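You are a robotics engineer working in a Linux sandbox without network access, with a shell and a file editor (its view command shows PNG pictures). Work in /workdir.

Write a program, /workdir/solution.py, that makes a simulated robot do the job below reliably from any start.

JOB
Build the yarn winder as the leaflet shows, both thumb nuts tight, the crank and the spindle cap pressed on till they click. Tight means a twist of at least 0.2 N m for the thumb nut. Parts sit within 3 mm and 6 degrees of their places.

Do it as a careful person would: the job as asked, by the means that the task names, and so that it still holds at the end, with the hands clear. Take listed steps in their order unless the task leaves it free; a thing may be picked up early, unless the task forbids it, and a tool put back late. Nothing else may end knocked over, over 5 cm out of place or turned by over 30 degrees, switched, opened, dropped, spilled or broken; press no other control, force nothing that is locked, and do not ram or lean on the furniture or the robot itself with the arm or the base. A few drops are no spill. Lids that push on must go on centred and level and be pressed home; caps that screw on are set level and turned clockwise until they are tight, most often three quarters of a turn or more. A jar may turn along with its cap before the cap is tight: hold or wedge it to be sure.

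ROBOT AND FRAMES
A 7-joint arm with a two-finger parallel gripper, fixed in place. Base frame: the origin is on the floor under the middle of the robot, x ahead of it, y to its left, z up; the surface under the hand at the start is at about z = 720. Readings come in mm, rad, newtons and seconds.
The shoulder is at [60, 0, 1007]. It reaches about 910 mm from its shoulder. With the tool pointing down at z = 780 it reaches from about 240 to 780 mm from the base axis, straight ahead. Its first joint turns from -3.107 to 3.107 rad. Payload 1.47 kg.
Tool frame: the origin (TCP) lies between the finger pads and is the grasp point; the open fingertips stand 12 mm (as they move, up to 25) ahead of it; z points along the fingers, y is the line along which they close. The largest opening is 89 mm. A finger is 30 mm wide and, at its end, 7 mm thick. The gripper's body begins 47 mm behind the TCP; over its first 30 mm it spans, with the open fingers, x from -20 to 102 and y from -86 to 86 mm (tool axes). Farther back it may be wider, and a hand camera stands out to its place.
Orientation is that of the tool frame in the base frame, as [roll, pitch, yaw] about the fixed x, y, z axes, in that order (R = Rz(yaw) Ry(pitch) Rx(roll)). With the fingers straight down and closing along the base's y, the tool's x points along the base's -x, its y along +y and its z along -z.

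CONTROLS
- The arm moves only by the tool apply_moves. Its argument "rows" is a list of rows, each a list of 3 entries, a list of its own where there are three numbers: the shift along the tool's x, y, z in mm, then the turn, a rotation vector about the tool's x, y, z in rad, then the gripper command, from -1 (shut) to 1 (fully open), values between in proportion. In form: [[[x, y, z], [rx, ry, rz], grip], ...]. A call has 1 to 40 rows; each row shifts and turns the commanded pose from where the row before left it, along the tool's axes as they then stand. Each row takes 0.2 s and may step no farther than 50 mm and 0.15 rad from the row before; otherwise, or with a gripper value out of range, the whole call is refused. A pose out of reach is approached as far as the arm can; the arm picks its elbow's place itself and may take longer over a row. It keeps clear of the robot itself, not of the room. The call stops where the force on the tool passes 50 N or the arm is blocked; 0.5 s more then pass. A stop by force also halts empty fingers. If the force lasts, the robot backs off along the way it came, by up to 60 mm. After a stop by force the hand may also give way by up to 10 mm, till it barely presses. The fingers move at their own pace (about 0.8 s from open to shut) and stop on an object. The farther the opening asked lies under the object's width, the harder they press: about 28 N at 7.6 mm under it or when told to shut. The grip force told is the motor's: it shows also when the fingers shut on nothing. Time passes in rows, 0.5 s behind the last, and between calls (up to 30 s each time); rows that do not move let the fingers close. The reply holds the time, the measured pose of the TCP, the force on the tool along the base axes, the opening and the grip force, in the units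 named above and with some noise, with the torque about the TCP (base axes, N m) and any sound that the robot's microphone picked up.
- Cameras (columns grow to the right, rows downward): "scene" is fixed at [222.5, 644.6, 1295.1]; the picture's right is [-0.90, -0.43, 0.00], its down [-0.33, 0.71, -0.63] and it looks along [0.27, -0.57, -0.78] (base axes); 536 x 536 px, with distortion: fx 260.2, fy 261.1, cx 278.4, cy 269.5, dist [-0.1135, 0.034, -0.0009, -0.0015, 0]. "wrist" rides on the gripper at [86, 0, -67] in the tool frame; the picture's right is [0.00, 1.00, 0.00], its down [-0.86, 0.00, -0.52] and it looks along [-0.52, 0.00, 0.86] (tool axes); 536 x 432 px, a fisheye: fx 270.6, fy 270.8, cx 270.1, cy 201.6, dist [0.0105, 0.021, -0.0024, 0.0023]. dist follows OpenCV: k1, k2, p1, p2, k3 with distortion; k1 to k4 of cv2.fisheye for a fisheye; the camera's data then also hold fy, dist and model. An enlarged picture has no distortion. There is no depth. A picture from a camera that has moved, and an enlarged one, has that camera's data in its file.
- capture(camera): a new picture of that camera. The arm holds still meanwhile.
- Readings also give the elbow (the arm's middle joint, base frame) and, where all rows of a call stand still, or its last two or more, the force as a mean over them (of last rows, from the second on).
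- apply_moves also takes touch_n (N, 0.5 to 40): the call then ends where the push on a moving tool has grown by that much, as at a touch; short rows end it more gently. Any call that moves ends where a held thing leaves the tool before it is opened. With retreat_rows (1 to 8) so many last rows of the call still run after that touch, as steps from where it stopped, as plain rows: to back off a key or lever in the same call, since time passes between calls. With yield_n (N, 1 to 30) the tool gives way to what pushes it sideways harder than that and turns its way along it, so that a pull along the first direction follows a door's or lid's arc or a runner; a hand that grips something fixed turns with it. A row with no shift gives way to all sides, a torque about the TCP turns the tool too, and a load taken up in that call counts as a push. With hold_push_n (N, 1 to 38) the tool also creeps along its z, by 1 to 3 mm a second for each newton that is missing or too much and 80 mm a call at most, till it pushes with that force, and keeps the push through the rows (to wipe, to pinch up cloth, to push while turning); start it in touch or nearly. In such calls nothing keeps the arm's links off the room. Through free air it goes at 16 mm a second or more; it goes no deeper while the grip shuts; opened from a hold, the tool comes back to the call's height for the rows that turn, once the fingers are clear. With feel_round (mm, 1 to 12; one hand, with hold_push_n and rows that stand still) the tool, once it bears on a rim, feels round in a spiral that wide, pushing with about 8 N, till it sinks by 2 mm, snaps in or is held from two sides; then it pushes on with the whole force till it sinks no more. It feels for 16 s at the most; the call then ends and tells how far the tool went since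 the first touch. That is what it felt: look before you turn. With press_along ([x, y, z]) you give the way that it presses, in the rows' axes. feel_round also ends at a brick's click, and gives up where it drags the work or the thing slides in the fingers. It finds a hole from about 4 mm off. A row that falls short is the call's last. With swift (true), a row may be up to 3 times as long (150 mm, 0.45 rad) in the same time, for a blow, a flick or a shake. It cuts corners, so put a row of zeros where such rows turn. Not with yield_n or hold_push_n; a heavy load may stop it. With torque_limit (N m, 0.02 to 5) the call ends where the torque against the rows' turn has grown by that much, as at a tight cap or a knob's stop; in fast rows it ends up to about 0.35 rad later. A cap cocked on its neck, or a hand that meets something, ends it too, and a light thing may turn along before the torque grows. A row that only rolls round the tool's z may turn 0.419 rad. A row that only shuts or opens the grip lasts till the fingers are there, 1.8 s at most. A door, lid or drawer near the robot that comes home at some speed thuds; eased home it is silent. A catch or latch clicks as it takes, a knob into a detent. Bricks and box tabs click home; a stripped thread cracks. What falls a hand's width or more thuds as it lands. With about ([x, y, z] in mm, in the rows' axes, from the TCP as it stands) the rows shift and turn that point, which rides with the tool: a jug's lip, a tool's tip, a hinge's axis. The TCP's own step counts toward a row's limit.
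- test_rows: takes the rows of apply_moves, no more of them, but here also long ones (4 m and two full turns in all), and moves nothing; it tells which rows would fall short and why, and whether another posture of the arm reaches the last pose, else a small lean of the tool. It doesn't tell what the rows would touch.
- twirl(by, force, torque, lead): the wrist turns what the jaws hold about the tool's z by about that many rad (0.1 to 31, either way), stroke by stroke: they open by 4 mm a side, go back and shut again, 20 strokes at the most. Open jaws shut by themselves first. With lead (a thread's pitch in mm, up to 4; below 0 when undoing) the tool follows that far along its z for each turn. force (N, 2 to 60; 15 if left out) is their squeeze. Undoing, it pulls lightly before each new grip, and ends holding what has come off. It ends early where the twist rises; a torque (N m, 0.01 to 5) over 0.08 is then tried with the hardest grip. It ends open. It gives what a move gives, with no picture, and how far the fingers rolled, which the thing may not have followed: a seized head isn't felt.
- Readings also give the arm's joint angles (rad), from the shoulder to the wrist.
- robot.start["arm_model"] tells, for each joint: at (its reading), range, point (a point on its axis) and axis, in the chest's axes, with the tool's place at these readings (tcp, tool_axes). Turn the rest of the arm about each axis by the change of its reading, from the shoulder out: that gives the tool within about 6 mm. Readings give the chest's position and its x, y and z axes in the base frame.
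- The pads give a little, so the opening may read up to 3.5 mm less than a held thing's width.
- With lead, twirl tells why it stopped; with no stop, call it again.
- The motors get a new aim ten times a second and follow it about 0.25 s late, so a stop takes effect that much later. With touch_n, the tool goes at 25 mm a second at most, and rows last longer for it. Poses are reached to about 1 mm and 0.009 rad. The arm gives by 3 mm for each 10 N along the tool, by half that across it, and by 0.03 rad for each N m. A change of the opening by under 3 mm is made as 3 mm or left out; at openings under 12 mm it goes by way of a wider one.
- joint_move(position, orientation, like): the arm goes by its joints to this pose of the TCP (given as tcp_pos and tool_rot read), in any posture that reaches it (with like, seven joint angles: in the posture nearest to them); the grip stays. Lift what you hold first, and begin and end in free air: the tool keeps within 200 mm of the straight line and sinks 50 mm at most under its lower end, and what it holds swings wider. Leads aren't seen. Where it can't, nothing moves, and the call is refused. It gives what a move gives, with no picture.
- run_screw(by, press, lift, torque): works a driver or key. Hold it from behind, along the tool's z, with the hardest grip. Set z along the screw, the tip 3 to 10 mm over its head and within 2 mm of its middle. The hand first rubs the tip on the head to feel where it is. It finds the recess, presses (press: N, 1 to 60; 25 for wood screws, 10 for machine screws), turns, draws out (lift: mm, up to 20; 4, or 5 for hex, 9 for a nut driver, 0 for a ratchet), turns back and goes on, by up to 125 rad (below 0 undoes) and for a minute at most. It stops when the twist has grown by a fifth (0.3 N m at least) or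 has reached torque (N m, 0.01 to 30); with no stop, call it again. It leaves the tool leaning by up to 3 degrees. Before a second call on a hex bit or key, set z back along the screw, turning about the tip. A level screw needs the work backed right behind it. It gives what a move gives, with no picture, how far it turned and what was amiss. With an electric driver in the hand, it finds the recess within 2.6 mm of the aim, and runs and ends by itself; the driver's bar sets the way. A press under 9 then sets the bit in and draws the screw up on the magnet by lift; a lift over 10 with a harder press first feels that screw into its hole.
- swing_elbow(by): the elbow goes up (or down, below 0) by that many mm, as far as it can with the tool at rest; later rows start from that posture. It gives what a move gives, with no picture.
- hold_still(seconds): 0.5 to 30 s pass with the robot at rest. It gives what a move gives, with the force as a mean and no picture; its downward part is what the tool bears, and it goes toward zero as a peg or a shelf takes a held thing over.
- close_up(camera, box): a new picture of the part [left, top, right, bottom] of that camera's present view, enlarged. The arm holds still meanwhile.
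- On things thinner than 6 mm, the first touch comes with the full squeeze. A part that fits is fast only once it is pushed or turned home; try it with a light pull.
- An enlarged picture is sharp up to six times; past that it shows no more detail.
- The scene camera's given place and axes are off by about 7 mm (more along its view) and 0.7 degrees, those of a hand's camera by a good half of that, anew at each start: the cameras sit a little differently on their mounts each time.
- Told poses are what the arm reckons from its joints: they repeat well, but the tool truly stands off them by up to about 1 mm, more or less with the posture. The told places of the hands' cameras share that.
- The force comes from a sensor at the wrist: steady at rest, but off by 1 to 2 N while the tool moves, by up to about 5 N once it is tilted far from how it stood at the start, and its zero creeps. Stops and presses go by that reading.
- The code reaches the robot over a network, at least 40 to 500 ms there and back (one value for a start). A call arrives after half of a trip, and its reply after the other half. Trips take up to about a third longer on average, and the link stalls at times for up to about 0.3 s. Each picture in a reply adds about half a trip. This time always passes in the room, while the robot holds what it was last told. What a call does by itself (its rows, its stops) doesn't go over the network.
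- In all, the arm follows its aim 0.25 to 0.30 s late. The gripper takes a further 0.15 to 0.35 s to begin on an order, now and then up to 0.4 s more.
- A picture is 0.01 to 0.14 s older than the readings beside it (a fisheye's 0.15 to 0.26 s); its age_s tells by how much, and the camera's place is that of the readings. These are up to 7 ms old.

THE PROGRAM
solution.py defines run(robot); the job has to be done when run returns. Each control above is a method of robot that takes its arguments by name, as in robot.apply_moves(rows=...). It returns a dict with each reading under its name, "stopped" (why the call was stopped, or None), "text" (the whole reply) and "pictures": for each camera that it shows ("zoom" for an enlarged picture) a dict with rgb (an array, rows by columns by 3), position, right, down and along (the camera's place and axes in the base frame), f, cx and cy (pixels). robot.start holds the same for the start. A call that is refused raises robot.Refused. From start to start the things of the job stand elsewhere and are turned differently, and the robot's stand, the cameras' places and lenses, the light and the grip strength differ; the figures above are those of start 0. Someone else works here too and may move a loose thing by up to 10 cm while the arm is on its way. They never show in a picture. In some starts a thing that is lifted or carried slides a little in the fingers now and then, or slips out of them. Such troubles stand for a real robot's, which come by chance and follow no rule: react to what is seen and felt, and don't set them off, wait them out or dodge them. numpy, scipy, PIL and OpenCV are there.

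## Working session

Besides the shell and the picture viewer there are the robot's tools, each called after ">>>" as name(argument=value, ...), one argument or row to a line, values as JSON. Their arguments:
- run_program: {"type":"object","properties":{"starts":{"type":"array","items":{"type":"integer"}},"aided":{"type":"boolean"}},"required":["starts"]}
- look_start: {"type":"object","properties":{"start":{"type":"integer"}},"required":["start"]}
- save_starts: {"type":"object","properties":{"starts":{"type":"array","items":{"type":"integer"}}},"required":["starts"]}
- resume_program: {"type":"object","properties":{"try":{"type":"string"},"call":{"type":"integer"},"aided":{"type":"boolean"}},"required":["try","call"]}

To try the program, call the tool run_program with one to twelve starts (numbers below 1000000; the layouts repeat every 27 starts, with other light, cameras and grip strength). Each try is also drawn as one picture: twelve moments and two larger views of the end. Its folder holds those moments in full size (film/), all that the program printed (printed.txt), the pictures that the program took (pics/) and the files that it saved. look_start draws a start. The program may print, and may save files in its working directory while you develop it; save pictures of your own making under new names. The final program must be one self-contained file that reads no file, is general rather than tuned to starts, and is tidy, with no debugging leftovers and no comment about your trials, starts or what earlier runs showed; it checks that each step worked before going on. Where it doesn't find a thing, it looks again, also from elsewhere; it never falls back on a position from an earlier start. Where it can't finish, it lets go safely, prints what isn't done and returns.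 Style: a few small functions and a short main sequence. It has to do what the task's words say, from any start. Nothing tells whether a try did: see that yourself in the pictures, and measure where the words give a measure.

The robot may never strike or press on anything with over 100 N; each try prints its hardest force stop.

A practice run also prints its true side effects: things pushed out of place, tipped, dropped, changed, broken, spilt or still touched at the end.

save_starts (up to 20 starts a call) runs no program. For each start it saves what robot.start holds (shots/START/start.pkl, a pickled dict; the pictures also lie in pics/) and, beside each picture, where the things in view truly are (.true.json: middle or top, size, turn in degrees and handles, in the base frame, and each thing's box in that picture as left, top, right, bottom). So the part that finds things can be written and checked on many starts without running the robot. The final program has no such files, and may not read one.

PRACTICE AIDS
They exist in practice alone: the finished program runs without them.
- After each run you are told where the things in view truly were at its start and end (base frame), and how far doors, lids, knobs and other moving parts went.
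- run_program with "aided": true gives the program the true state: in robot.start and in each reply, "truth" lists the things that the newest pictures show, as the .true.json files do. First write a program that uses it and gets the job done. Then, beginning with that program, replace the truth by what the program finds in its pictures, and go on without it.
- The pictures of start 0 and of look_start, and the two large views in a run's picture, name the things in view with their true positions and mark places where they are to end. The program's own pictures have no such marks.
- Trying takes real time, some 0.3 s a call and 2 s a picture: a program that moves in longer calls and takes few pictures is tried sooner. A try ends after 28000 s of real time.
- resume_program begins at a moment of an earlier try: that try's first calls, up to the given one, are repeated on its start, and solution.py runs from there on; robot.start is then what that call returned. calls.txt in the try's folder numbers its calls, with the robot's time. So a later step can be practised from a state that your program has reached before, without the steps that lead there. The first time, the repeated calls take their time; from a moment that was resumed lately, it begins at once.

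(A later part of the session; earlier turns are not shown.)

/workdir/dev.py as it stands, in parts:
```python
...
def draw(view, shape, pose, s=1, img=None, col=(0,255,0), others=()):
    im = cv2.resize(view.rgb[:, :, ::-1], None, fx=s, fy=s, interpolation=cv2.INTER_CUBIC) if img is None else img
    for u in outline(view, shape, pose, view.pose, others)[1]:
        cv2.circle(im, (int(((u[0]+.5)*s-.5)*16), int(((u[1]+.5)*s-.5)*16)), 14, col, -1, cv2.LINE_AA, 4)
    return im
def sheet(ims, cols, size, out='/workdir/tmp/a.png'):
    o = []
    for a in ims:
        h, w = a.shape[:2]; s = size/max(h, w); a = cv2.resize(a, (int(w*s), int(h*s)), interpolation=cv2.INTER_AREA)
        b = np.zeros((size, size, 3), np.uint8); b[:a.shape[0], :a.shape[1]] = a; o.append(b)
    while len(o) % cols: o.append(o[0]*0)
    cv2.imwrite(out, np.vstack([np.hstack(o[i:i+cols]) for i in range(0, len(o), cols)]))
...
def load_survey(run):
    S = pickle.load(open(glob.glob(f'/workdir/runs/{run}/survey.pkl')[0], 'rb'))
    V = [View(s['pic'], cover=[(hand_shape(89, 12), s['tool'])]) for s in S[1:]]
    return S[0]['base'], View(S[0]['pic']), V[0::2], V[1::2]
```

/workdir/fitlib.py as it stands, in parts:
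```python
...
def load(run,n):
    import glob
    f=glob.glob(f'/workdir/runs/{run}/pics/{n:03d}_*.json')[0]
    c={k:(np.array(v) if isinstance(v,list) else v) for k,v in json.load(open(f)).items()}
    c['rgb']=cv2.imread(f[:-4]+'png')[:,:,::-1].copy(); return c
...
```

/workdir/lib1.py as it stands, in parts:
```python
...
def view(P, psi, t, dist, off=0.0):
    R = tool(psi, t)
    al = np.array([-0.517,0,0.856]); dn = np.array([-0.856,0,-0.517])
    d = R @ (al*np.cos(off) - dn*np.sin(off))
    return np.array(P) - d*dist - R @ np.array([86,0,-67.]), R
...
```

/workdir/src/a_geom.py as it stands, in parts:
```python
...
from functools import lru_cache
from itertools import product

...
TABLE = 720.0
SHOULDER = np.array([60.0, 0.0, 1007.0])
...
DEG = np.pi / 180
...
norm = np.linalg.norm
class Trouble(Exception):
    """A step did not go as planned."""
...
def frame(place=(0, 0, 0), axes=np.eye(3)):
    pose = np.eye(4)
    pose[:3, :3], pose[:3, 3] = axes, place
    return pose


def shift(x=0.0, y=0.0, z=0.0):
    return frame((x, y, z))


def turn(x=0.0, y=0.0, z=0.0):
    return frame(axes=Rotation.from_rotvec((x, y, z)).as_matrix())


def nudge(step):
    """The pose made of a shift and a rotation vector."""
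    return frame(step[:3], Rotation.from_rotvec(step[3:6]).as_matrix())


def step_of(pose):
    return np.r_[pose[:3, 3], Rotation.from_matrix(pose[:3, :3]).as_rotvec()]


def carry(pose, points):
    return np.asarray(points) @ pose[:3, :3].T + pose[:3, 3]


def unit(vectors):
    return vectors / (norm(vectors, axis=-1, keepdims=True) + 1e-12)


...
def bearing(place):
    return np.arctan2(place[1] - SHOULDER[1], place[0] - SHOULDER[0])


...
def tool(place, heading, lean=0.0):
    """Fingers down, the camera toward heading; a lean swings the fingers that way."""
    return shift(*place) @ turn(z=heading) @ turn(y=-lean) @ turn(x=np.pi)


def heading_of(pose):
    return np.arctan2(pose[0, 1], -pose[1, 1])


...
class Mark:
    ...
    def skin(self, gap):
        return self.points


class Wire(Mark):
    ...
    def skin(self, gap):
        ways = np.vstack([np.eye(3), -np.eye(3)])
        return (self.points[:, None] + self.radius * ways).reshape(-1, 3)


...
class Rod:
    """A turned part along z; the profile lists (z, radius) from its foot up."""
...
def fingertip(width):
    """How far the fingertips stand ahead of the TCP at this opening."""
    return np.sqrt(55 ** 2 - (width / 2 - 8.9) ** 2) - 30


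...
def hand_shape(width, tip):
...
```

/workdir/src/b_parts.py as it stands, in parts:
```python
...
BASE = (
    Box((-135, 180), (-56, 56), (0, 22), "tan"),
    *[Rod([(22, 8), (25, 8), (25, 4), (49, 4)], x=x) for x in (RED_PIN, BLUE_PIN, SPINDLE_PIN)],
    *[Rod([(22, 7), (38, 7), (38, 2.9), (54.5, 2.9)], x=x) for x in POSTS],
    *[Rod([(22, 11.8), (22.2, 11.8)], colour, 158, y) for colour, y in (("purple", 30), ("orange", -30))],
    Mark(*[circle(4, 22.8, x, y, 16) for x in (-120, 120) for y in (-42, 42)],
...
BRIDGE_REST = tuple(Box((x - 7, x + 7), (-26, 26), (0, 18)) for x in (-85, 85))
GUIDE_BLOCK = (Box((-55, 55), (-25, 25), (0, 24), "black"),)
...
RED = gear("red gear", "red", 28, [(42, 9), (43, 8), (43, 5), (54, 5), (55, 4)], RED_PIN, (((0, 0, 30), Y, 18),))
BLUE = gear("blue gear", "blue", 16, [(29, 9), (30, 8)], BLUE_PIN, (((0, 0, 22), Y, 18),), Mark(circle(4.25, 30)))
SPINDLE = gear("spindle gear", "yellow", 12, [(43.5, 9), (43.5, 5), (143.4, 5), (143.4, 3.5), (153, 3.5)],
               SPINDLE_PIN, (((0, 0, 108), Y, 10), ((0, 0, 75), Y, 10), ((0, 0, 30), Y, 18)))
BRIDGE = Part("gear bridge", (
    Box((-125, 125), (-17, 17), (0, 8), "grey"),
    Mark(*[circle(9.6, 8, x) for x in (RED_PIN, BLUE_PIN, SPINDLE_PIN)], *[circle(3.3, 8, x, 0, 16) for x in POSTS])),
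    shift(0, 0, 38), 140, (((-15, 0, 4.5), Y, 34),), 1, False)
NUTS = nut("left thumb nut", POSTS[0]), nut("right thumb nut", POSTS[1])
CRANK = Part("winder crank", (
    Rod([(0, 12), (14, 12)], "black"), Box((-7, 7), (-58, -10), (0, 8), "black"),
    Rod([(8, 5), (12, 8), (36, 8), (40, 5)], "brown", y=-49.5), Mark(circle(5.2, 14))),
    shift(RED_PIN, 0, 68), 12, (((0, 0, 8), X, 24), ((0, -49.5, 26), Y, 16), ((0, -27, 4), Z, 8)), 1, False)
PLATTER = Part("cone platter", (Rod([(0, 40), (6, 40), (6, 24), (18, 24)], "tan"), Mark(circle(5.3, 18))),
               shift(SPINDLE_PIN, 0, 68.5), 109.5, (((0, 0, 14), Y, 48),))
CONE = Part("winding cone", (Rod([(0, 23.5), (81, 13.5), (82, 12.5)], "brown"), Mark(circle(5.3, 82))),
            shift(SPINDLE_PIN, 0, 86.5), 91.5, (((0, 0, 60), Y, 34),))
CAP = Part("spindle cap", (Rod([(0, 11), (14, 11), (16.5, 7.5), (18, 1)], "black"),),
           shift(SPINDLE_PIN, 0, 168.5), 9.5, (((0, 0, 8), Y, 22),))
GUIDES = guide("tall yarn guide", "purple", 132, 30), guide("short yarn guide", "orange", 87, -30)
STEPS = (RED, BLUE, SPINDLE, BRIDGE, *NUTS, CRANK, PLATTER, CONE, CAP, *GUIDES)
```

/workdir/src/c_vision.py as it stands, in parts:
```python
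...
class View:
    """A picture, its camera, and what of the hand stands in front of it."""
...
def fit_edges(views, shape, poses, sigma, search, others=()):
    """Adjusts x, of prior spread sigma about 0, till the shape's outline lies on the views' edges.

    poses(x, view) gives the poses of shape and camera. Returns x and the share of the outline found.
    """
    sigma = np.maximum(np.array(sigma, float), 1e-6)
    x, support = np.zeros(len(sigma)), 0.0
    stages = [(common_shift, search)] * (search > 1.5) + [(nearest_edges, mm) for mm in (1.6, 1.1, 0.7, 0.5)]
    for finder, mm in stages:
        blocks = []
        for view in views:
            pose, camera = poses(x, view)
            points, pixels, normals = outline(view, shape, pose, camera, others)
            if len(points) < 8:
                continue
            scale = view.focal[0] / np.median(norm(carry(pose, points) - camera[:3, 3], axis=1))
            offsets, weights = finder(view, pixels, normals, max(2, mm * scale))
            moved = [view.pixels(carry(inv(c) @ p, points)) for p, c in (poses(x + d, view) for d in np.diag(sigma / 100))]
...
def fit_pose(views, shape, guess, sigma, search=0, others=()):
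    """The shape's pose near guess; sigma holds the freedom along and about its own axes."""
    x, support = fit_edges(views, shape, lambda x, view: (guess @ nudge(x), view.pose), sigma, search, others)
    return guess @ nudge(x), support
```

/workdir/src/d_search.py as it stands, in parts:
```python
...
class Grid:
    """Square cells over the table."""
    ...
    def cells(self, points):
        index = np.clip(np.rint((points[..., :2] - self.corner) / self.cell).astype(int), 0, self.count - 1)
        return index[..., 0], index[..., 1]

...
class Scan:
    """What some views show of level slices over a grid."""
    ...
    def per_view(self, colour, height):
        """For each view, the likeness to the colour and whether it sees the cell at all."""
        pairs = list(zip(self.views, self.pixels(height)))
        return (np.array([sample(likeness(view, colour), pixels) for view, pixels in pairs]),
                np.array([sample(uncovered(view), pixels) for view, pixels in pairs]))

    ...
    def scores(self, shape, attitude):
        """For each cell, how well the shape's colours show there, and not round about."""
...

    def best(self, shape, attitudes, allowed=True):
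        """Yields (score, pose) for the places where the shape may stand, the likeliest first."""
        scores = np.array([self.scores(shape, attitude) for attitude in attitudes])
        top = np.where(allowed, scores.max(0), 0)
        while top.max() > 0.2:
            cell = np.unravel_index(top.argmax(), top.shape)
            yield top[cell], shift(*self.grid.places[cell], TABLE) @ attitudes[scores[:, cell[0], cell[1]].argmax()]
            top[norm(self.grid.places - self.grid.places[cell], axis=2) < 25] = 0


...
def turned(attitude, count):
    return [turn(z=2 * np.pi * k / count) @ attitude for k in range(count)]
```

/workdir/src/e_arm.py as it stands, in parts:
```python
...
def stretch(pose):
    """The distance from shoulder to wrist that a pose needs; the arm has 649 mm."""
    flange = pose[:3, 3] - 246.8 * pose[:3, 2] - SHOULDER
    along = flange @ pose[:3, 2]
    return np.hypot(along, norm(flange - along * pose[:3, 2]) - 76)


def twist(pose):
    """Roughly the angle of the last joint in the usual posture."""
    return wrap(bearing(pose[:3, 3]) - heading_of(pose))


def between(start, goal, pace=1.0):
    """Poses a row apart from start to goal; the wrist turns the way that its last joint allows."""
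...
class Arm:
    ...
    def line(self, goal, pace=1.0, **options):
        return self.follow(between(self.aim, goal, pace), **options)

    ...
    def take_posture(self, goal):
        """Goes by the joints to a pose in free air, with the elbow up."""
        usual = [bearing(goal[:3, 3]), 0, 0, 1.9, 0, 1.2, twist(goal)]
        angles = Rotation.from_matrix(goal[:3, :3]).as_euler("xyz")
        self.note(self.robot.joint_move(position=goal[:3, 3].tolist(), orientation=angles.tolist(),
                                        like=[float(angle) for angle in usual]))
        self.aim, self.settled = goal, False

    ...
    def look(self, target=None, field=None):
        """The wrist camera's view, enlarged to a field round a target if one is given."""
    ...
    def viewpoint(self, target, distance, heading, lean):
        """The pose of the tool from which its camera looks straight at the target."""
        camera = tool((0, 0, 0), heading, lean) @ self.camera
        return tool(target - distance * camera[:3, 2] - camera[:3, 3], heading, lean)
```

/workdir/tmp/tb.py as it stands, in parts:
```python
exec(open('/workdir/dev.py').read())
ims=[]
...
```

View /workdir/tmp/a.png

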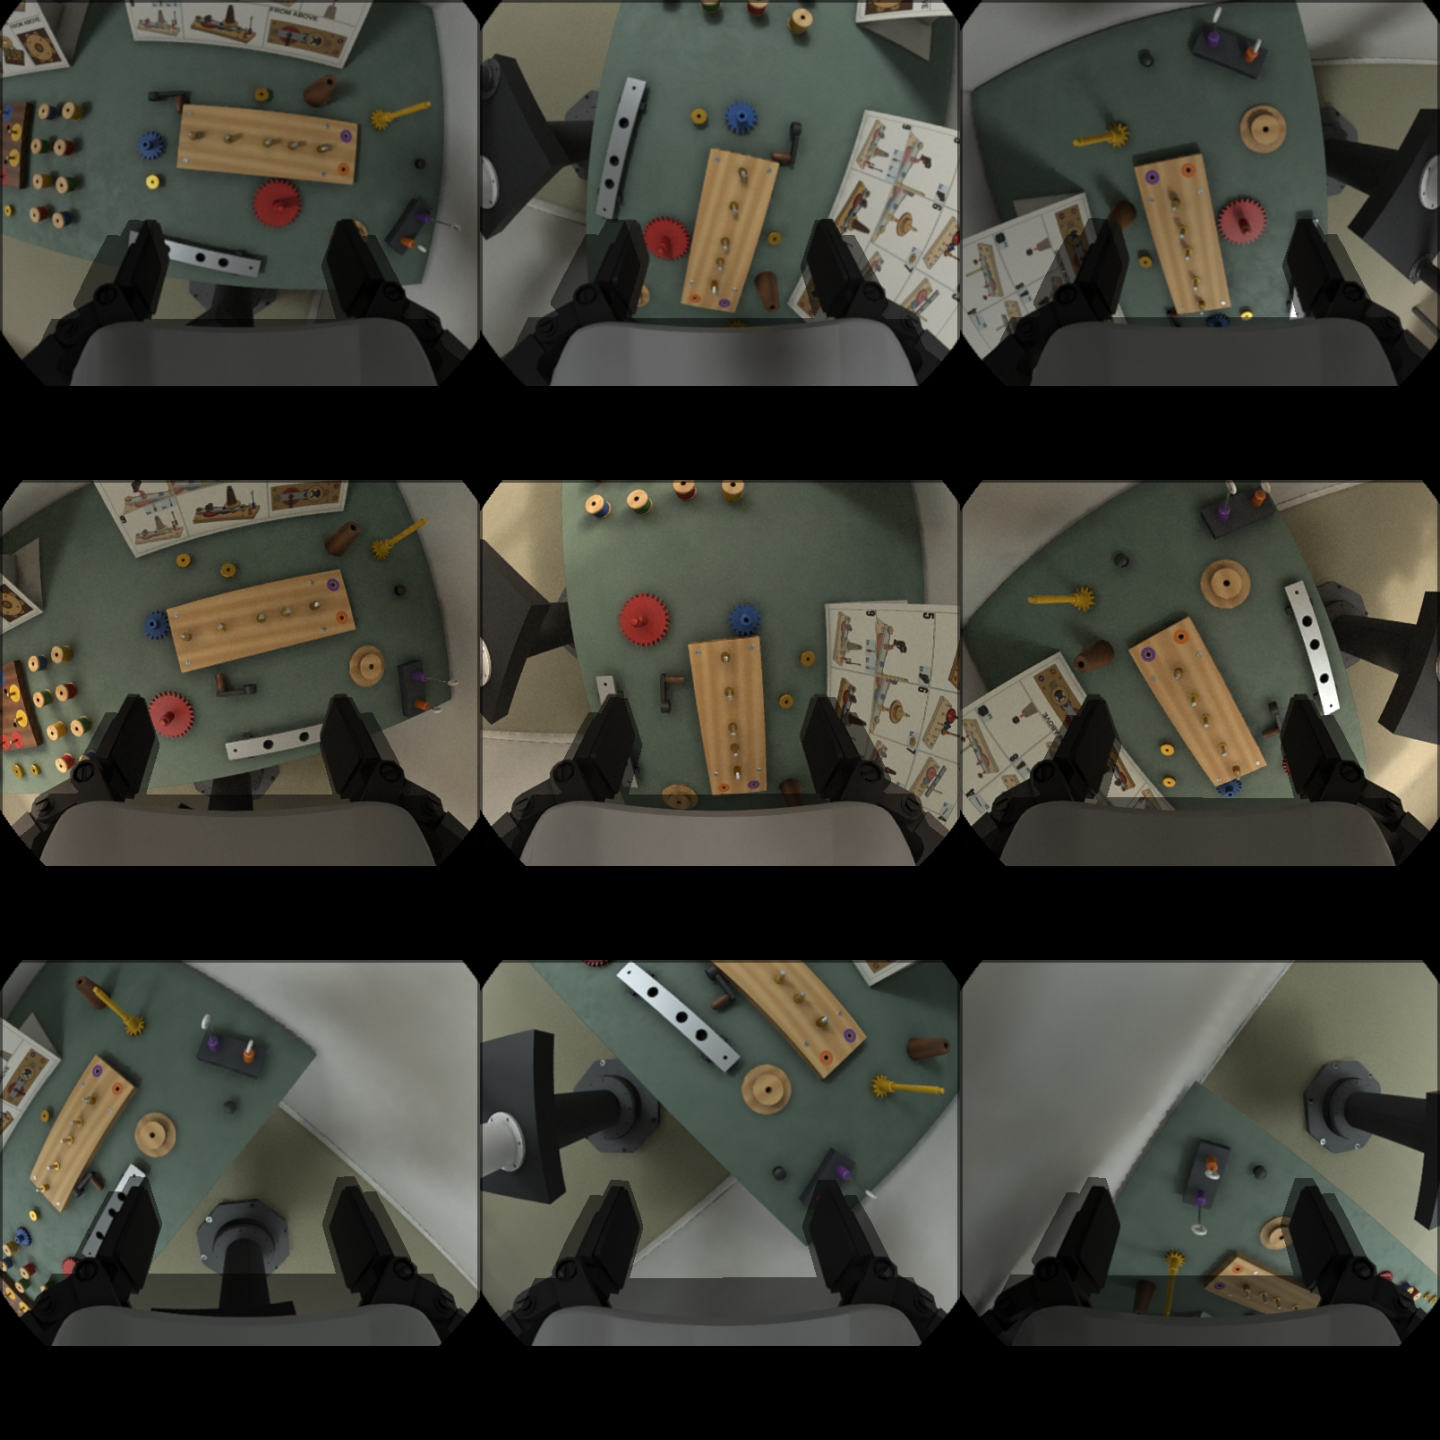

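```bash
cd /workdir && cat >> dev.py <<'E'
def truth(start):
    T = {}
    for s in (start % 27, start % 27 + 27):
        for f in glob.glob(f'/workdir/shots/{s}/pics/*.true.json'):
            got = {}
            for t in json.load(open(f))['things']: got.setdefault(t['name'], []).append(t)
            for k, v in got.items():
                if len(v) > len(T.get(k, [])): T[k] = v
    return T
E
cat > tmp/ts.py <<'E'
exec(open('/workdir/dev.py').read())
def calibrate(views, base, mount, search):
    poses = lambda x, view: (base @ nudge(x), view.told @ mount @ nudge(x[6:]))
    x, support = fit_edges(views, BASE, poses, [8, 8, 1, 0, 0, 0.05, 4, 4, 6, 0.01, 0.01, 0.01], search)
    return base @ nudge(x), mount @ nudge(x[6:]), support
ims=[]
LYING=[shift(z=12)@turn(x=4.6*DEG)@turn(y=s*np.pi/2) for s in (-1,1)]
for r in ('013_start0','013_start13'):
    base,scene,wide,near=load_survey(r); t=time.time(); mount=np.eye(4)
    for se in (14,3):
        base,mount,sup=calibrate(near,base,mount,se); print(step_of(base)*[1,1,1,1,1,1/DEG],step_of(mount)*[1,1,1,1e3,1e3,1e3],round(sup,2),round(time.time()-t,1))
    for v in wide+near: v.pose=v.told@mount
    sc=Scan(wide,Grid(base[:3,3],480)); T=truth(int(r.split('start')[1]))
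    like,seen=sc.per_view('table',0); ims.append(cv2.cvtColor(((like*seen).max(0)*255).astype(np.uint8),cv2.COLOR_GRAY2BGR))
    ims.append((np.dstack([sc.slice('black',12),sc.slice('brass',12),sc.slice('tan',12)])*255).astype(np.uint8))
    ims.append((np.dstack([sc.slice('grey',20),sc.slice('yellow',12),sc.slice('brown',12)])*255).astype(np.uint8))
    for p in STEPS:
        if p is NUTS[1]: continue
        att=[np.eye(4)]
        if p is BRIDGE: att=turned(shift(z=10),60)[:30]
        if p is CRANK: att=[a for l in LYING for a in turned(l,24)]
        if p in GUIDES: att=[shift(z=8)]
        t=time.time(); g=sc.best(p.shape,att); c=[next(g,(0,np.eye(4))) for _ in range(3)]
        print(p.name,[(round(float(s),2),*P[:2,3].round().astype(int).tolist()) for s,P in c],[q['centre'][:2] for q in T[p.name.replace('left ','')]],round(time.time()-t,1))
sheet(ims,3,481)
E
python3 tmp/ts.py
```

```text
[441.39 429.92 720.09  -0.     0.   -46.37] [-2.27  2.3  -1.44  1.47 -0.06 -1.75] 0.18 0.7
[441.88 430.82 720.18  -0.     0.   -45.61] [-4.44  3.31 -7.68  5.24  1.13 -3.72] 0.28 1.3
red gear [(0.87, 402, 323), (0.59, 390, 301), (0.37, 416, 299)] [[400.0, 322.0]] 0.3
blue gear [(0.78, 290, 551), (0.62, 36, 895), (0.54, 154, 765)] [[290.0, 551.0]] 0.1
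spindle gear [(0.72, 662, 317), (0.4, 498, 489), (0.38, 258, 497)] [[664.0, 314.0]] 0.5
gear bridge [(0.83, 222, 349), (0.75, 470, 835), (0.65, 610, 773)] [[222.0, 347.0]] 0.3
left thumb nut [(0.99, 254, 497), (0.96, 502, 491), (0.84, 206, 715)] [[253.0, 495.0], [503.0, 490.0]] 0.0
winder crank [(0.77, 362, 623), (0.48, 148, -37), (0.47, 434, 585)] [[364.0, 592.0]] 0.9
cone platter [(0.98, 468, 175), (0.51, 450, 157), (0.51, 346, 477)] [[467.0, 171.0]] 0.0
winding cone [(0.81, 584, 429), (0.39, 138, 781), (0.34, 562, 441)] [[585.0, 429.0]] 0.1
spindle cap [(0.88, 692, 187), (0.75, 356, 617), (0.64, 388, 79)] [[691.0, 183.0]] 0.0
tall yarn guide [(0.73, 610, 111), (0.39, 564, 339), (0.0, 0, 0)] [[614.0, 106.0]] 0.1
short yarn guide [(0.81, 554, 99), (0.55, 534, 295), (0.27, 548, 593)] [[556.0, 92.0]] 0.1
[577.63 292.35 720.14   0.     0.   -43.86] [ -1.04   6.4    5.8    2.89   5.42 -33.24] 0.2 0.7
[578.84 290.14 720.4    0.     0.   -43.73] [ -2.46   6.72   3.95   1.07  12.18 -30.39] 0.23 1.2
red gear [(0.93, 365, 316), (0.5, 363, 290), (0.38, 341, 334)] [[365.0, 326.0]] 0.4
blue gear [(0.82, 487, 426), (0.43, 185, 410), (0.4, 289, 618)] [[494.0, 429.0]] 0.1
spindle gear [(0.47, 857, 150), (0.41, 605, 444), (0.38, 631, 366)] [[854.0, 140.0]] 0.5
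gear bridge [(0.86, 451, 108), (0.63, 839, 464), (0.62, 809, 530)] [[446.0, 110.0]] 0.3
left thumb nut [(0.93, 637, 366), (0.93, 611, 446), (0.72, 343, 564)] [[618.0, 447.0], [641.0, 367.0]] 0.0
winder crank [(0.57, 483, 220), (0.41, 655, -40), (0.41, 695, -48)] [[479.0, 255.0]] 1.0
cone platter [(0.92, 637, 60), (0.53, 891, 314), (0.53, 845, 500)] [[632.0, 53.0]] 0.0
winding cone [(0.66, 801, 232), (0.39, 775, 234), (0.32, 359, 746)] [[801.0, 224.0]] 0.1
spindle cap [(0.74, 701, -44), (0.7, 617, -92), (0.62, 809, 72)] [[805.0, 63.0]] 0.0
tall yarn guide [(0.7, 677, -36), (0.34, 711, 194), (0.0, 0, 0)] [[670.0, -46.0]] 0.1
short yarn guide [(0.68, 637, -82), (0.46, 675, 152), (0.28, 743, 394)] [[627.0, -89.0]] 0.1
```

View /workdir/tmp/a.png

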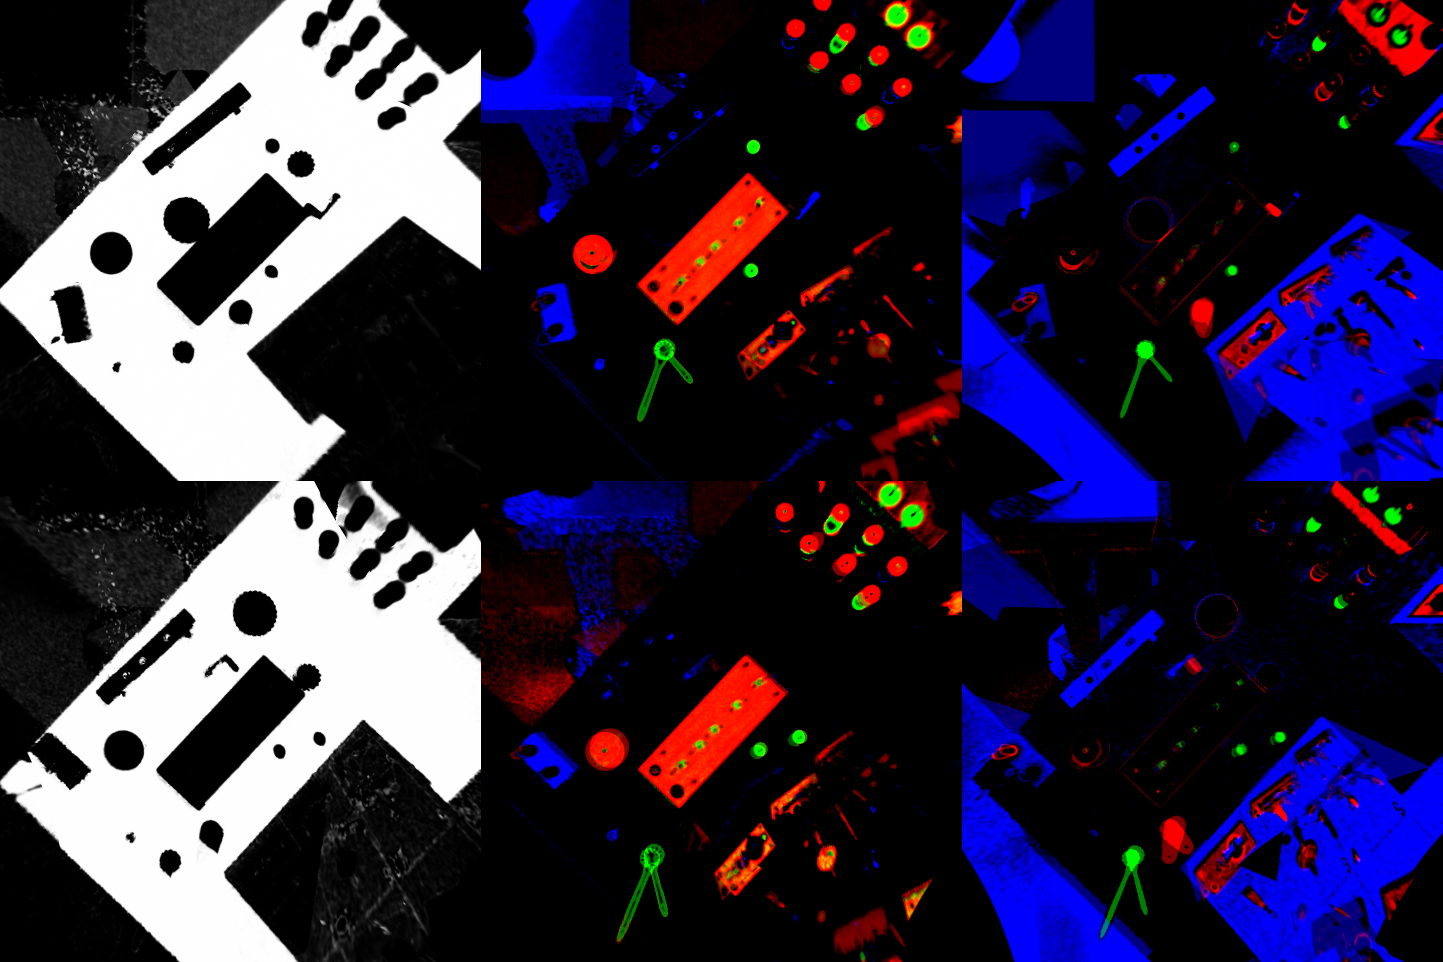

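```bash
cd /workdir && python3 - <<'E'
s=open('src/c_vision.py').read()
s=s.replace("""    stages = [(common_shift, search)] * (search > 1.5) + [(nearest_edges, mm) for mm in (1.6, 1.1, 0.7, 0.5)]
""","""    stages = [(common_shift, search)] * (search > 1.5)
    stages += [(nearest_edges, mm) for mm in (7, 5, 4, 3, 2.2, 1.6, 1.1, 0.7, 0.5) if mm <= max(search / 2, 1.6)]
""")
open('src/c_vision.py','w').write(s)
E
cat > tmp/tc.py <<'E'
exec(open('/workdir/dev.py').read())
def calibrate(views, base, mount, search):
    poses = lambda x, view: (base @ nudge(x), view.told @ mount @ nudge(x[6:]))
    x, support = fit_edges(views, BASE, poses, [8, 8, 1, 0, 0, 0.05, 4, 4, 6, 0.01, 0.01, 0.01], search)
    return base @ nudge(x), mount @ nudge(x[6:]), support
ims=[]
for r in ('013_start0','013_start13'):
    base,scene,wide,near=load_survey(r); t=time.time(); mount=np.eye(4)
    for se in (14,8,3):
        base,mount,sup=calibrate(near,base,mount,se); print(step_of(base)*[1,1,1,1,1,1/DEG],step_of(mount)*[1,1,1,1e3,1e3,1e3],round(sup,2),round(time.time()-t,1))
    for v in wide+near: v.pose=v.told@mount
    ims+=[draw(v,BASE,base) for v in near]
sheet(ims,3,536)
E
python3 tmp/tc.py
```

```text
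[441.74 428.89 719.93   0.     0.   -44.89] [ -3.86   1.03 -10.53   0.97  -0.89  -0.23] 0.69 1.2
[441.74 428.9  719.99   0.     0.   -44.88] [ -3.95   1.03 -10.6    0.92  -0.71  -0.37] 0.69 2.1
[441.74 428.89 720.04   0.     0.   -44.88] [ -3.95   1.03 -10.64   0.92  -0.7   -0.35] 0.69 2.6
[580.01 288.67 720.45   0.    -0.   -43.3 ] [ -1.03  11.33  -1.96  10.97   8.96 -29.23] 0.37 1.2
[583.34 285.24 720.47  -0.    -0.   -44.9 ] [ 1.09  3.97 -3.75 -4.19 10.53 -1.95] 0.74 2.0
[583.35 285.22 720.49  -0.    -0.   -44.92] [ 1.2   3.83 -3.76 -4.51 10.33 -1.59] 0.74 2.5
```

View /workdir/tmp/a.png

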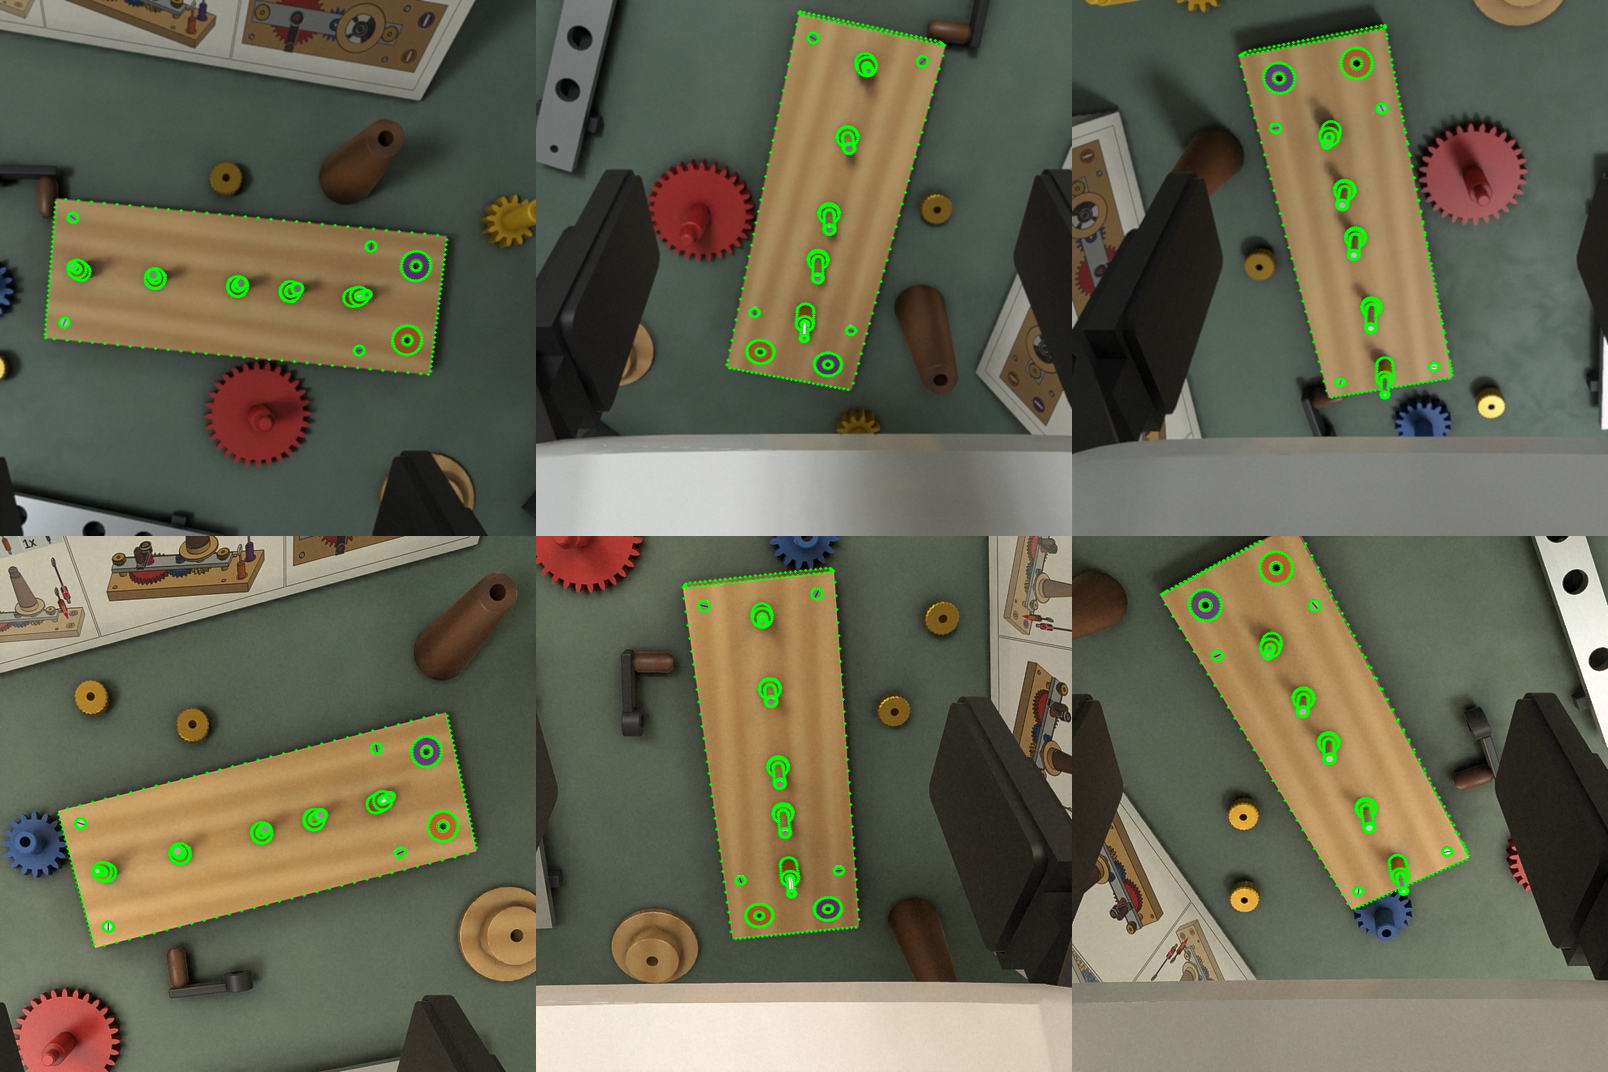

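```bash
cd /workdir && cat > src/f_room.py <<'E'


# ---------------------------------------------------------------- the room

def grown(image, mm, cell):
    size = 2 * int(round(mm / cell)) + 1
    return cv2.dilate(image, cv2.getStructuringElement(cv2.MORPH_ELLIPSE, (size, size)))


def distance_to(mask, cell):
    return cell * cv2.distanceTransform((~mask).astype(np.uint8), cv2.DIST_L2, 5)


def blobs(mask, least):
    """The connected parts of a mask that have at least so many cells."""
    _, labels, stats, _ = cv2.connectedComponentsWithStats(mask.astype(np.uint8))
    return mask & (stats[labels, cv2.CC_STAT_AREA] >= least)


class Room:
    """The table's walls, the known things on it, and a height for whatever else stands there."""

    def __init__(self, base):
        self.base, self.grid = base, Grid(base[:3, 3], 500)
        self.things = {"base": (BASE, base)}
        self.walls, self.top, self.hidden, self.bulky, self.clutter = [], None, None, None, None

    def measure(self, scan):
        like, seen = scan.per_view("table", 0)
        green = cv2.morphologyEx(((like * seen).max(0) > 0.6).astype(np.uint8), cv2.MORPH_OPEN, np.ones((4, 4)))
        green = blobs(green > 0, 3000)
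        hull = cv2.convexHull(np.argwhere(green)[:, ::-1].astype(np.int32))
        self.top = cv2.fillConvexPoly(np.zeros(green.shape, np.uint8), hull, 1) > 0
        self.hidden = self.top & ~green
        thick = distance_to(distance_to(~self.hidden, self.grid.cell) > 65, self.grid.cell) < 95
        self.bulky = self.hidden & thick
        corners = self.grid.places[tuple(cv2.approxPolyDP(hull, 2.5, True)[:, 0, ::-1].T)]
        self.walls = []
        for a, b in zip(corners, np.roll(corners, 1, 0)):
            inward = unit(np.array([a[1] - b[1], b[0] - a[0], 0]))
            inward *= np.sign(inward[:2] @ (self.base[:2, 3] - a))
            if norm(b - a) > 220 and inward[:2] @ (SHOULDER[:2] - a) > 100:
                self.walls.append((inward, inward[:2] @ a - 5))

    def relief(self, things):
        heights = np.zeros(self.grid.places.shape[:2], np.float32)
        for shape, pose in things:
            points = carry(pose, skin(shape, 1.5))
            np.maximum.at(heights, self.grid.cells(points), points[:, 2] - TABLE)
        return heights

    def others(self, *left_out):
        return [thing for key, thing in self.things.items() if key not in left_out]

    def size_up_clutter(self):
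        """Small unknown things count as 45 mm high; big ones rise toward the back, like the leaflet."""
        known = distance_to(self.relief(self.others()) > 1, self.grid.cell)
        unknown = self.hidden & (known > 3) & (distance_to(blobs(self.hidden & (known > 25), 15), self.grid.cell) < 25)
        self.clutter, behind = 45 * unknown.astype(np.float32), unknown & self.bulky
        for depth in range(0, 96, 4):
            behind = behind & np.roll(unknown, np.rint(self.base[:2, 1] * depth / self.grid.cell).astype(int), (0, 1))
            self.clutter = np.maximum(self.clutter, behind * np.float32(2.8 * (depth + 4)))


class Space:
    """Tells how near points come to the walls and to the given things."""

    def __init__(self, room, things, clutter=True):
        self.grid, self.walls = room.grid, room.walls
        heights = np.maximum(room.relief(things), room.clutter * clutter)
        self.maps = {mm: TABLE + grown(heights, mm, self.grid.cell) for mm in (2, 6, 12, 22)}

    def depth(self, points, margin):
        """How far the points lie under the things' tops, with the things widened by the margin."""
        return (self.maps[margin][self.grid.cells(points)] - points[:, 2]).max()

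    def wall_gap(self, points):
        return min([(points @ inward).min() - offset for inward, offset in self.walls], default=np.inf)

    def risk(self, points):
        gap = self.wall_gap(points)
        for margin, risk in ((12, 0), (6, 1), (2, 4)):
            if gap > margin + 2 and self.depth(points, margin) < -0.9:
                return risk
        return np.inf

    def freed(self, pose, body):
        """The pose drawn in from the walls and from the arm's limit, and raised clear of all things."""
        start = pose
        for _ in range(3):
            inward = unit((SHOULDER - pose[:3, 3]) * (1, 1, 0))
            pose = shift(*inward * 1.15 * max(stretch(pose) - 641, 0), ) @ pose
            for inward, offset in self.walls:
                pose = shift(*inward * max(20 + offset - (carry(pose, body) @ inward).min(), 0)) @ pose
            pose = shift(z=max(self.depth(carry(pose, body), 22) + 20, start[2, 3] - pose[2, 3])) @ pose
        return pose

    def route(self, start, goal, body):
        """Poses that carry the body from over start to over goal, rising once and sinking once."""
        poses = [self.freed(pose, body) for pose in (start, *between(start, goal))]
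        needed = np.array([pose[2, 3] for pose in poses])
        needed[1:-1] = np.max([needed[:-2], needed[1:-1], needed[2:]], 0)
        heights = np.minimum(np.maximum.accumulate(needed), np.maximum.accumulate(needed[::-1])[::-1])
        return [shift(z=height - pose[2, 3]) @ pose for pose, height in zip(poses, heights)]


@lru_cache(maxsize=None)
def hand_points(opening, width):
    """The hand's surface at this opening, with the fingers as long as they get in closing to width."""
    return skin(hand_shape(opening, max(fingertip(opening), fingertip(width))), 5)


def hand_at(pose, opening, width):
    """These points at a pose; those far from the fingertips are set lower, as they are less well known."""
    points = hand_points(opening, width)
    return carry(pose, points) + np.outer(0.05 * np.minimum(points[:, 2] - 10, 0), Z)
E
sed -i 's/max(stretch(pose) - 641, 0), )/max(stretch(pose) - 641, 0))/' src/f_room.py
cat > src/g_plan.py <<'E'


# ---------------------------------------------------------------- choosing a grasp

# Where a thing meets the pads: across them, back from their tips, and what that costs.
PAD_SPOTS = ((0, 12, 0), (0, 6, 0.6), (0, 3.2, 1.5), (-8, 6, 1.5), (8, 6, 1.5), (-12, 3.2, 3), (12, 3.2, 3))


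@dataclass
class Plan:
    cost: float
    width: float
    opening: float
    pick: np.ndarray        # the tool's pose as it takes the part
    place: np.ndarray       # and as it puts it down


def grasps(part):
    """Yields (cost, width, the tool's pose in the part's frame)."""
    for rank, (point, across, width) in enumerate(part.grips):
        ahead = -Z if across[2] == 0 else X
        for side, angle, (aside, depth, cost) in product((1, -1), range(0, 360, 10), PAD_SPOTS):
            axes = frame(point, np.c_[np.cross(side * across, ahead), side * across, ahead])
            if side == 1 or part.turns == 1:
                yield rank + cost, width, axes @ turn(y=angle * DEG) @ shift(-aside, 0, depth - fingertip(width))


def awkwardness(pose):
    lean = np.arcsin(np.clip(pose[2, 0], -1, 1))
    if not -42 * DEG < lean < 64 * DEG or pose[2, 2] > -0.4 or abs(pose[2, 1]) > 0.25 or abs(twist(pose)) > 2.85:
        return np.inf
    reach = max(stretch(pose), stretch(shift(z=50) @ pose))
    return np.inf if reach > 643 else 4 * lean ** 2 + 2 * abs(lean) + 0.25 * twist(pose) ** 2 + max(reach - 625, 0) / 10


def easiest(poses, grasp, opening, width, space, own_space):
    """Of the part's poses, the one where this grasp is easiest, as (cost, the tool's pose).

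    poses holds (cost, pose); own_space holds the part alone, at the first of them.
    """
    best = np.inf, None
    for cost, k in sorted((cost + awkwardness(pose @ grasp), k) for k, (cost, pose) in enumerate(poses)):
        if cost >= best[0]:
            break
        cost += space.risk(hand_at(poses[k][1] @ grasp, opening, width))
        if cost < best[0] and own_space.depth(hand_at(poses[0][1] @ grasp, opening, width), 2) < -0.9:
            best = cost, poses[k][1] @ grasp
    return best


def plans(room, part, goals):
    """Ways to take the part from where it lies to one of the goals, (cost, pose), the best first."""
    here = room.things[part][1]
    space = Space(room, room.others(part))
    ends = [([(0, here @ turn(z=2 * np.pi * k / part.turns)) for k in range(part.turns)],
             Space(room, [(part.shape, here)], False)), (goals, Space(room, [(part.shape, goals[0][1])], False))]
    found = []
    for cost, width, grasp in sorted(grasps(part), key=lambda entry: entry[0] + 3 * (1 + (here @ entry[2])[2, 2])):
        opening, poses = width + 15, []
        for end, own_space in ends:
            if cost < (found[7].cost if len(found) > 7 else np.inf):
                more, pose = easiest(end, grasp, opening, width, space, own_space)
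                cost, poses = cost + more, [*poses, pose]
        if len(poses) == 2 and cost < np.inf:
            found = sorted([*found, Plan(cost, width, opening, *poses)], key=lambda plan: plan.cost)
    return found[:8]
E
cat > src/h_bench.py <<'E'


# ---------------------------------------------------------------- finding things

UPRIGHT = np.eye(4)
CRANK_LYING = [shift(z=12) @ turn(x=4.6 * DEG) @ turn(y=side * np.pi / 2) for side in (-1, 1)]
GUIDE_SOCKETS = shift(30, 0, 8), shift(-30, 0, 8)
GUIDE_STAND = (*GUIDE_BLOCK, *[Rod([(24, 8), (56, 8)], colour, x) for colour, x in (("purple", 30), ("orange", -30))])


def attitudes(part):
    """The ways in which the part may rest on the table."""
    if part is CRANK:
        return [way for attitude in (*CRANK_LYING, UPRIGHT) for way in turned(attitude, 24)]
    return turned(shift(z=10), 72) if part is BRIDGE else [UPRIGHT]


def calibrate(arm, views, base, searches):
    """Fits the base's pose and the wrist camera's mount together; gives the pose and the fit's support."""
    for search in searches:
        x, support = fit_edges(views, BASE, lambda x, view: (base @ nudge(x), view.told @ arm.mount @ nudge(x[6:])),
                               [8, 8, 1, 0, 0, 0.05, 4, 4, 6, 0.01, 0.01, 0.01], search)
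        base, arm.mount = base @ nudge(x), arm.mount @ nudge(x[6:])
    return base, support


def table_bearing(robot):
    """The way from the shoulder to the middle of the table within reach."""
    scan = Scan([View(robot.start["pictures"]["scene"])], Grid(SHOULDER, 700, 10))
    green = (scan.slice("table", 0) > 0.6) & (norm(scan.grid.places - SHOULDER[:2], axis=2) < 700)
    if green.sum() < 200:
        raise Trouble("the table is not in sight")
    return bearing(np.median(scan.grid.places[green], 0))


def find_base(arm):
    ahead = table_bearing(arm.robot)
    for swing in (0, -20, 20):
        way = ahead + swing * DEG
        view = arm.viewpoint((*SHOULDER[:2] + 520 * np.array([np.cos(way), np.sin(way)]), TABLE), 480, way, 28 * DEG)
        if swing == 0:
            spot = view[:3, 3] - 80 * np.array([np.cos(way), np.sin(way), 0])
            arm.line(frame(spot, (turn(z=way - bearing(arm.pose[:3, 3])) @ arm.pose)[:3, :3]))
            arm.take_posture(tool(spot, way))
        arm.line(view)
        wide = arm.look()
        for score, guess in islice(Scan([wide], Grid(view[:3, 3], 450, 4)).best(BASE, turned(UPRIGHT, 60)), 1):
            if score > 0.62:
                return fit_pose([wide], BASE, guess, [8, 8, 6, 0, 0, 0.06], 14)[0] @ shift()
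    raise Trouble("the base is not in sight")


def overview(arm, base):
    """Wide views of the table and near views of the base, from three sides and high above all things."""
    wide, near = [], []
    for x, y, distance, swing, lean in ((-20, -60, 430, 0, 28), (-90, -20, 410, 90, 18), (130, -40, 410, -90, 18)):
        target = carry(base, (x, y, 0))
        arm.line(arm.viewpoint(target, distance, bearing(target) + swing * DEG, lean * DEG))
        wide.append(arm.look())
        near.append(arm.look(carry(base, (22, 0, 22)), 370))
    return wide, near


def likeliest(room, scan, shape, ways, left_out=()):
    """Yields (score, pose) for free places of the table where the shape seems to be."""
    free = room.top & ~room.bulky & (grown(room.relief(room.others(*left_out)), 6, room.grid.cell) < 1)
    far = norm(room.grid.places - room.base[:2, 3], axis=2)
    return scan.best(shape, ways, free * np.clip(1.6 - far / 500, 0, 1))


def take_stock(room, views, parts):
    """Finds these loose parts, the most distinct first, and then what else stands about."""
    scan = Scan(views, room.grid)
    if room.top is None:
        room.measure(scan)
    if "block" not in room.things:
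        for _, pose in islice(likeliest(room, scan, GUIDE_STAND, turned(UPRIGHT, 60)), 1):
            room.things["block"] = GUIDE_BLOCK, pose
            room.things.update({part: (part.shape, pose @ socket) for part, socket in zip(GUIDES, GUIDE_SOCKETS)})
    for part in (RED, BLUE, PLATTER, CONE, SPINDLE, BRIDGE, CRANK, *NUTS, CAP):
        for _, pose in islice(likeliest(room, scan, part.shape, attitudes(part)), int(part in parts)):
            room.things[part] = part.shape, pose
    if BRIDGE in room.things and "rest" not in room.things:
        room.things["rest"] = BRIDGE_REST, shift(z=-10) @ room.things[BRIDGE][1]
    if room.clutter is None:
        room.size_up_clutter()


def survey(arm):
    base = find_base(arm)
    base[2, 3] = TABLE
    wide, near = overview(arm, base)
    base, support = calibrate(arm, near, base, (14, 14, 8, 3))
    if support < 0.45:
        raise Trouble("the base does not look as it should")
    for view in wide:
        view.pose = view.told @ arm.mount
    room = Room(base)
    take_stock(room, wide, STEPS)
    return room, near
E
sed -i 's/from itertools import product/from itertools import islice, product/' src/a_geom.py
sed -i 's/\[0\] @ shift()/[0]/' src/h_bench.py
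python3 - <<'E'
s=open('/workdir/src/d_search.py').read()
s=s.replace("def best(self, shape, attitudes, allowed=True):","def best(self, shape, attitudes, prior=1.0):").replace("top = np.where(allowed, scores.max(0), 0)","top = scores.max(0) * prior")
open('/workdir/src/d_search.py','w').write(s)
E
cat >> dev.py <<'E'
def room_pic(room):
    H = np.maximum(room.relief(room.others()), room.clutter)
    im = cv2.applyColorMap(np.clip(np.sqrt(H)*15, 0, 255).astype(np.uint8), cv2.COLORMAP_TURBO); im[~room.top] //= 3
    for n, o in room.walls: im[room.grid.places @ n[:2] < o] = 200
    return im[::-1, ::-1].copy()
def desc(P): return '(%.0f %.0f %.0f h%.0f l%.0f)' % (*P[:3,3], heading_of(P)/DEG, np.arcsin(P[2,0])/DEG)
E
cat > tmp/tp.py <<'E'
exec(open('/workdir/dev.py').read())
class A: pass
ims=[]
for r in ('013_start0','013_start13'):
    base,scene,wide,near=load_survey(r); arm=A(); arm.mount=np.eye(4)
    base,sup=calibrate(arm,near,base,(14,14,8,3))
    for v in wide: v.pose=v.told@arm.mount
    room=Room(base); t=time.time(); take_stock(room,wide,STEPS); print(time.time()-t,room.walls)
    ims.append(room_pic(room))
    for p in STEPS:
        t=time.time(); seat=base@p.seat
        P=plans(room,p,[(0,seat@turn(z=2*np.pi*k/p.turns)) for k in range(p.turns)])
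        print(p.name,room.things[p][1][:2,3].round(),len(P),[(round(float(q.cost),1),q.width,desc(q.pick),desc(q.place)) for q in P[:1]],round(time.time()-t,1))
        room.things[p]=p.shape,seat
sheet(ims,2,600)
E
python3 tmp/tp.py
```

```text
6.782536745071411 [(array([ 0.88, -0.48,  0.  ]), np.float64(-404.9318353507266)), (array([ 0., -1.,  0.]), np.float64(-933.8916327485945)), (array([-0.66, -0.75,  0.  ]), np.float64(-1037.9136585557242)), (array([-0.71,  0.71,  0.  ]), np.float64(-440.25407541919384))]
red gear [402. 323.] 8 [(1.0, 18, '(402 323 763 h39 l0)', '(406 464 788 h58 l0)')] 0.4
blue gear [290. 553.] 8 [(1.5, 18, '(293 560 761 h67 l0)', '(457 425 786 h68 l0)')] 0.4
spindle gear [664. 317.] 8 [(0.0, 10, '(664 317 841 h30 l0)', '(484 387 866 h45 l-0)')] 0.2
gear bridge [220. 347.] 8 [(3.0, 34, '(235 329 753 h-50 l0)', '(425 445 781 h135 l0)')] 0.2
left thumb nut [254. 497.] 8 [(0.6, 26, '(254 497 749 h75 l0)', '(364 507 795 h60 l0)')] 0.5
right thumb nut [504. 491.] 8 [(2.8, 26, '(501 489 749 h45 l10)', '(520 348 795 h90 l10)')] 0.8
winder crank [362. 625.] 0 [] 0.2
cone platter [470. 173.] 4 [(9.9, 48, '(473 175 757 h30 l-40)', '(487 386 825 h-15 l-40)')] 0.9
winding cone [584. 429.] 8 [(0.0, 34, '(584 429 792 h60 l0)', '(484 387 879 h45 l-0)')] 0.2
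spindle cap [694. 185.] 8 [(0.6, 22, '(694 185 747 h15 l0)', '(484 387 916 h45 l-0)')] 0.4
tall yarn guide [615. 107.] 8 [(0.6, 5, '(615 107 863 h102 l0)', '(575 339 861 h45 l-0)')] 0.1
short yarn guide [556.  95.] 8 [(0.6, 5, '(556 95 818 h-78 l0)', '(533 296 816 h45 l-0)')] 0.1
6.505481719970703 [(array([ 0.84, -0.54,  0.  ]), np.float64(-249.45777230222862)), (array([ 0., -1.,  0.]), np.float64(-790.2145500149153)), (array([-0.71, -0.71,  0.  ]), np.float64(-1046.26070236923)), (array([-0.71,  0.71,  0.  ]), np.float64(-645.7348446767417))]
red gear [363. 323.] 8 [(1.0, 18, '(363 323 763 h51 l0)', '(548 321 789 h32 l0)')] 0.4
blue gear [493. 429.] 8 [(1.2, 18, '(493 429 761 h-45 l0)', '(595 273 787 h45 l-0)')] 0.5
spindle gear [855. 139.] 8 [(4.3, 10, '(849 139 839 h-0 l30)', '(619 242 865 h15 l30)')] 0.4
gear bridge [445. 109.] 8 [(3.3, 34, '(431 127 753 h130 l0)', '(567 301 781 h135 l-0)')] 0.2
left thumb nut [617. 445.] 8 [(3.9, 26, '(612 440 750 h45 l20)', '(500 358 797 h45 l20)')] 0.5
right thumb nut [641. 365.] 8 [(2.9, 26, '(639 364 749 h30 l10)', '(661 204 795 h90 l10)')] 0.7
winder crank [481. 223.] 0 [] 0.2
cone platter [633.  55.] 4 [(10.7, 48, '(630 55 757 h-0 l40)', '(622 243 826 h0 l40)')] 0.8
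winding cone [799. 223.] 8 [(2.4, 34, '(795 222 792 h15 l20)', '(622 241 879 h30 l20)')] 0.2
spindle cap [805.  61.] 8 [(2.7, 22, '(802 61 749 h-0 l10)', '(622 242 918 h30 l10)')] 0.4
tall yarn guide [672. -49.] 8 [(0.4, 5, '(672 -49 863 h-48 l0)', '(716 195 861 h45 l-0)')] 0.1
short yarn guide [627. -89.] 8 [(0.2, 5, '(627 -89 818 h-48 l0)', '(674 152 816 h45 l-0)')] 0.1
```

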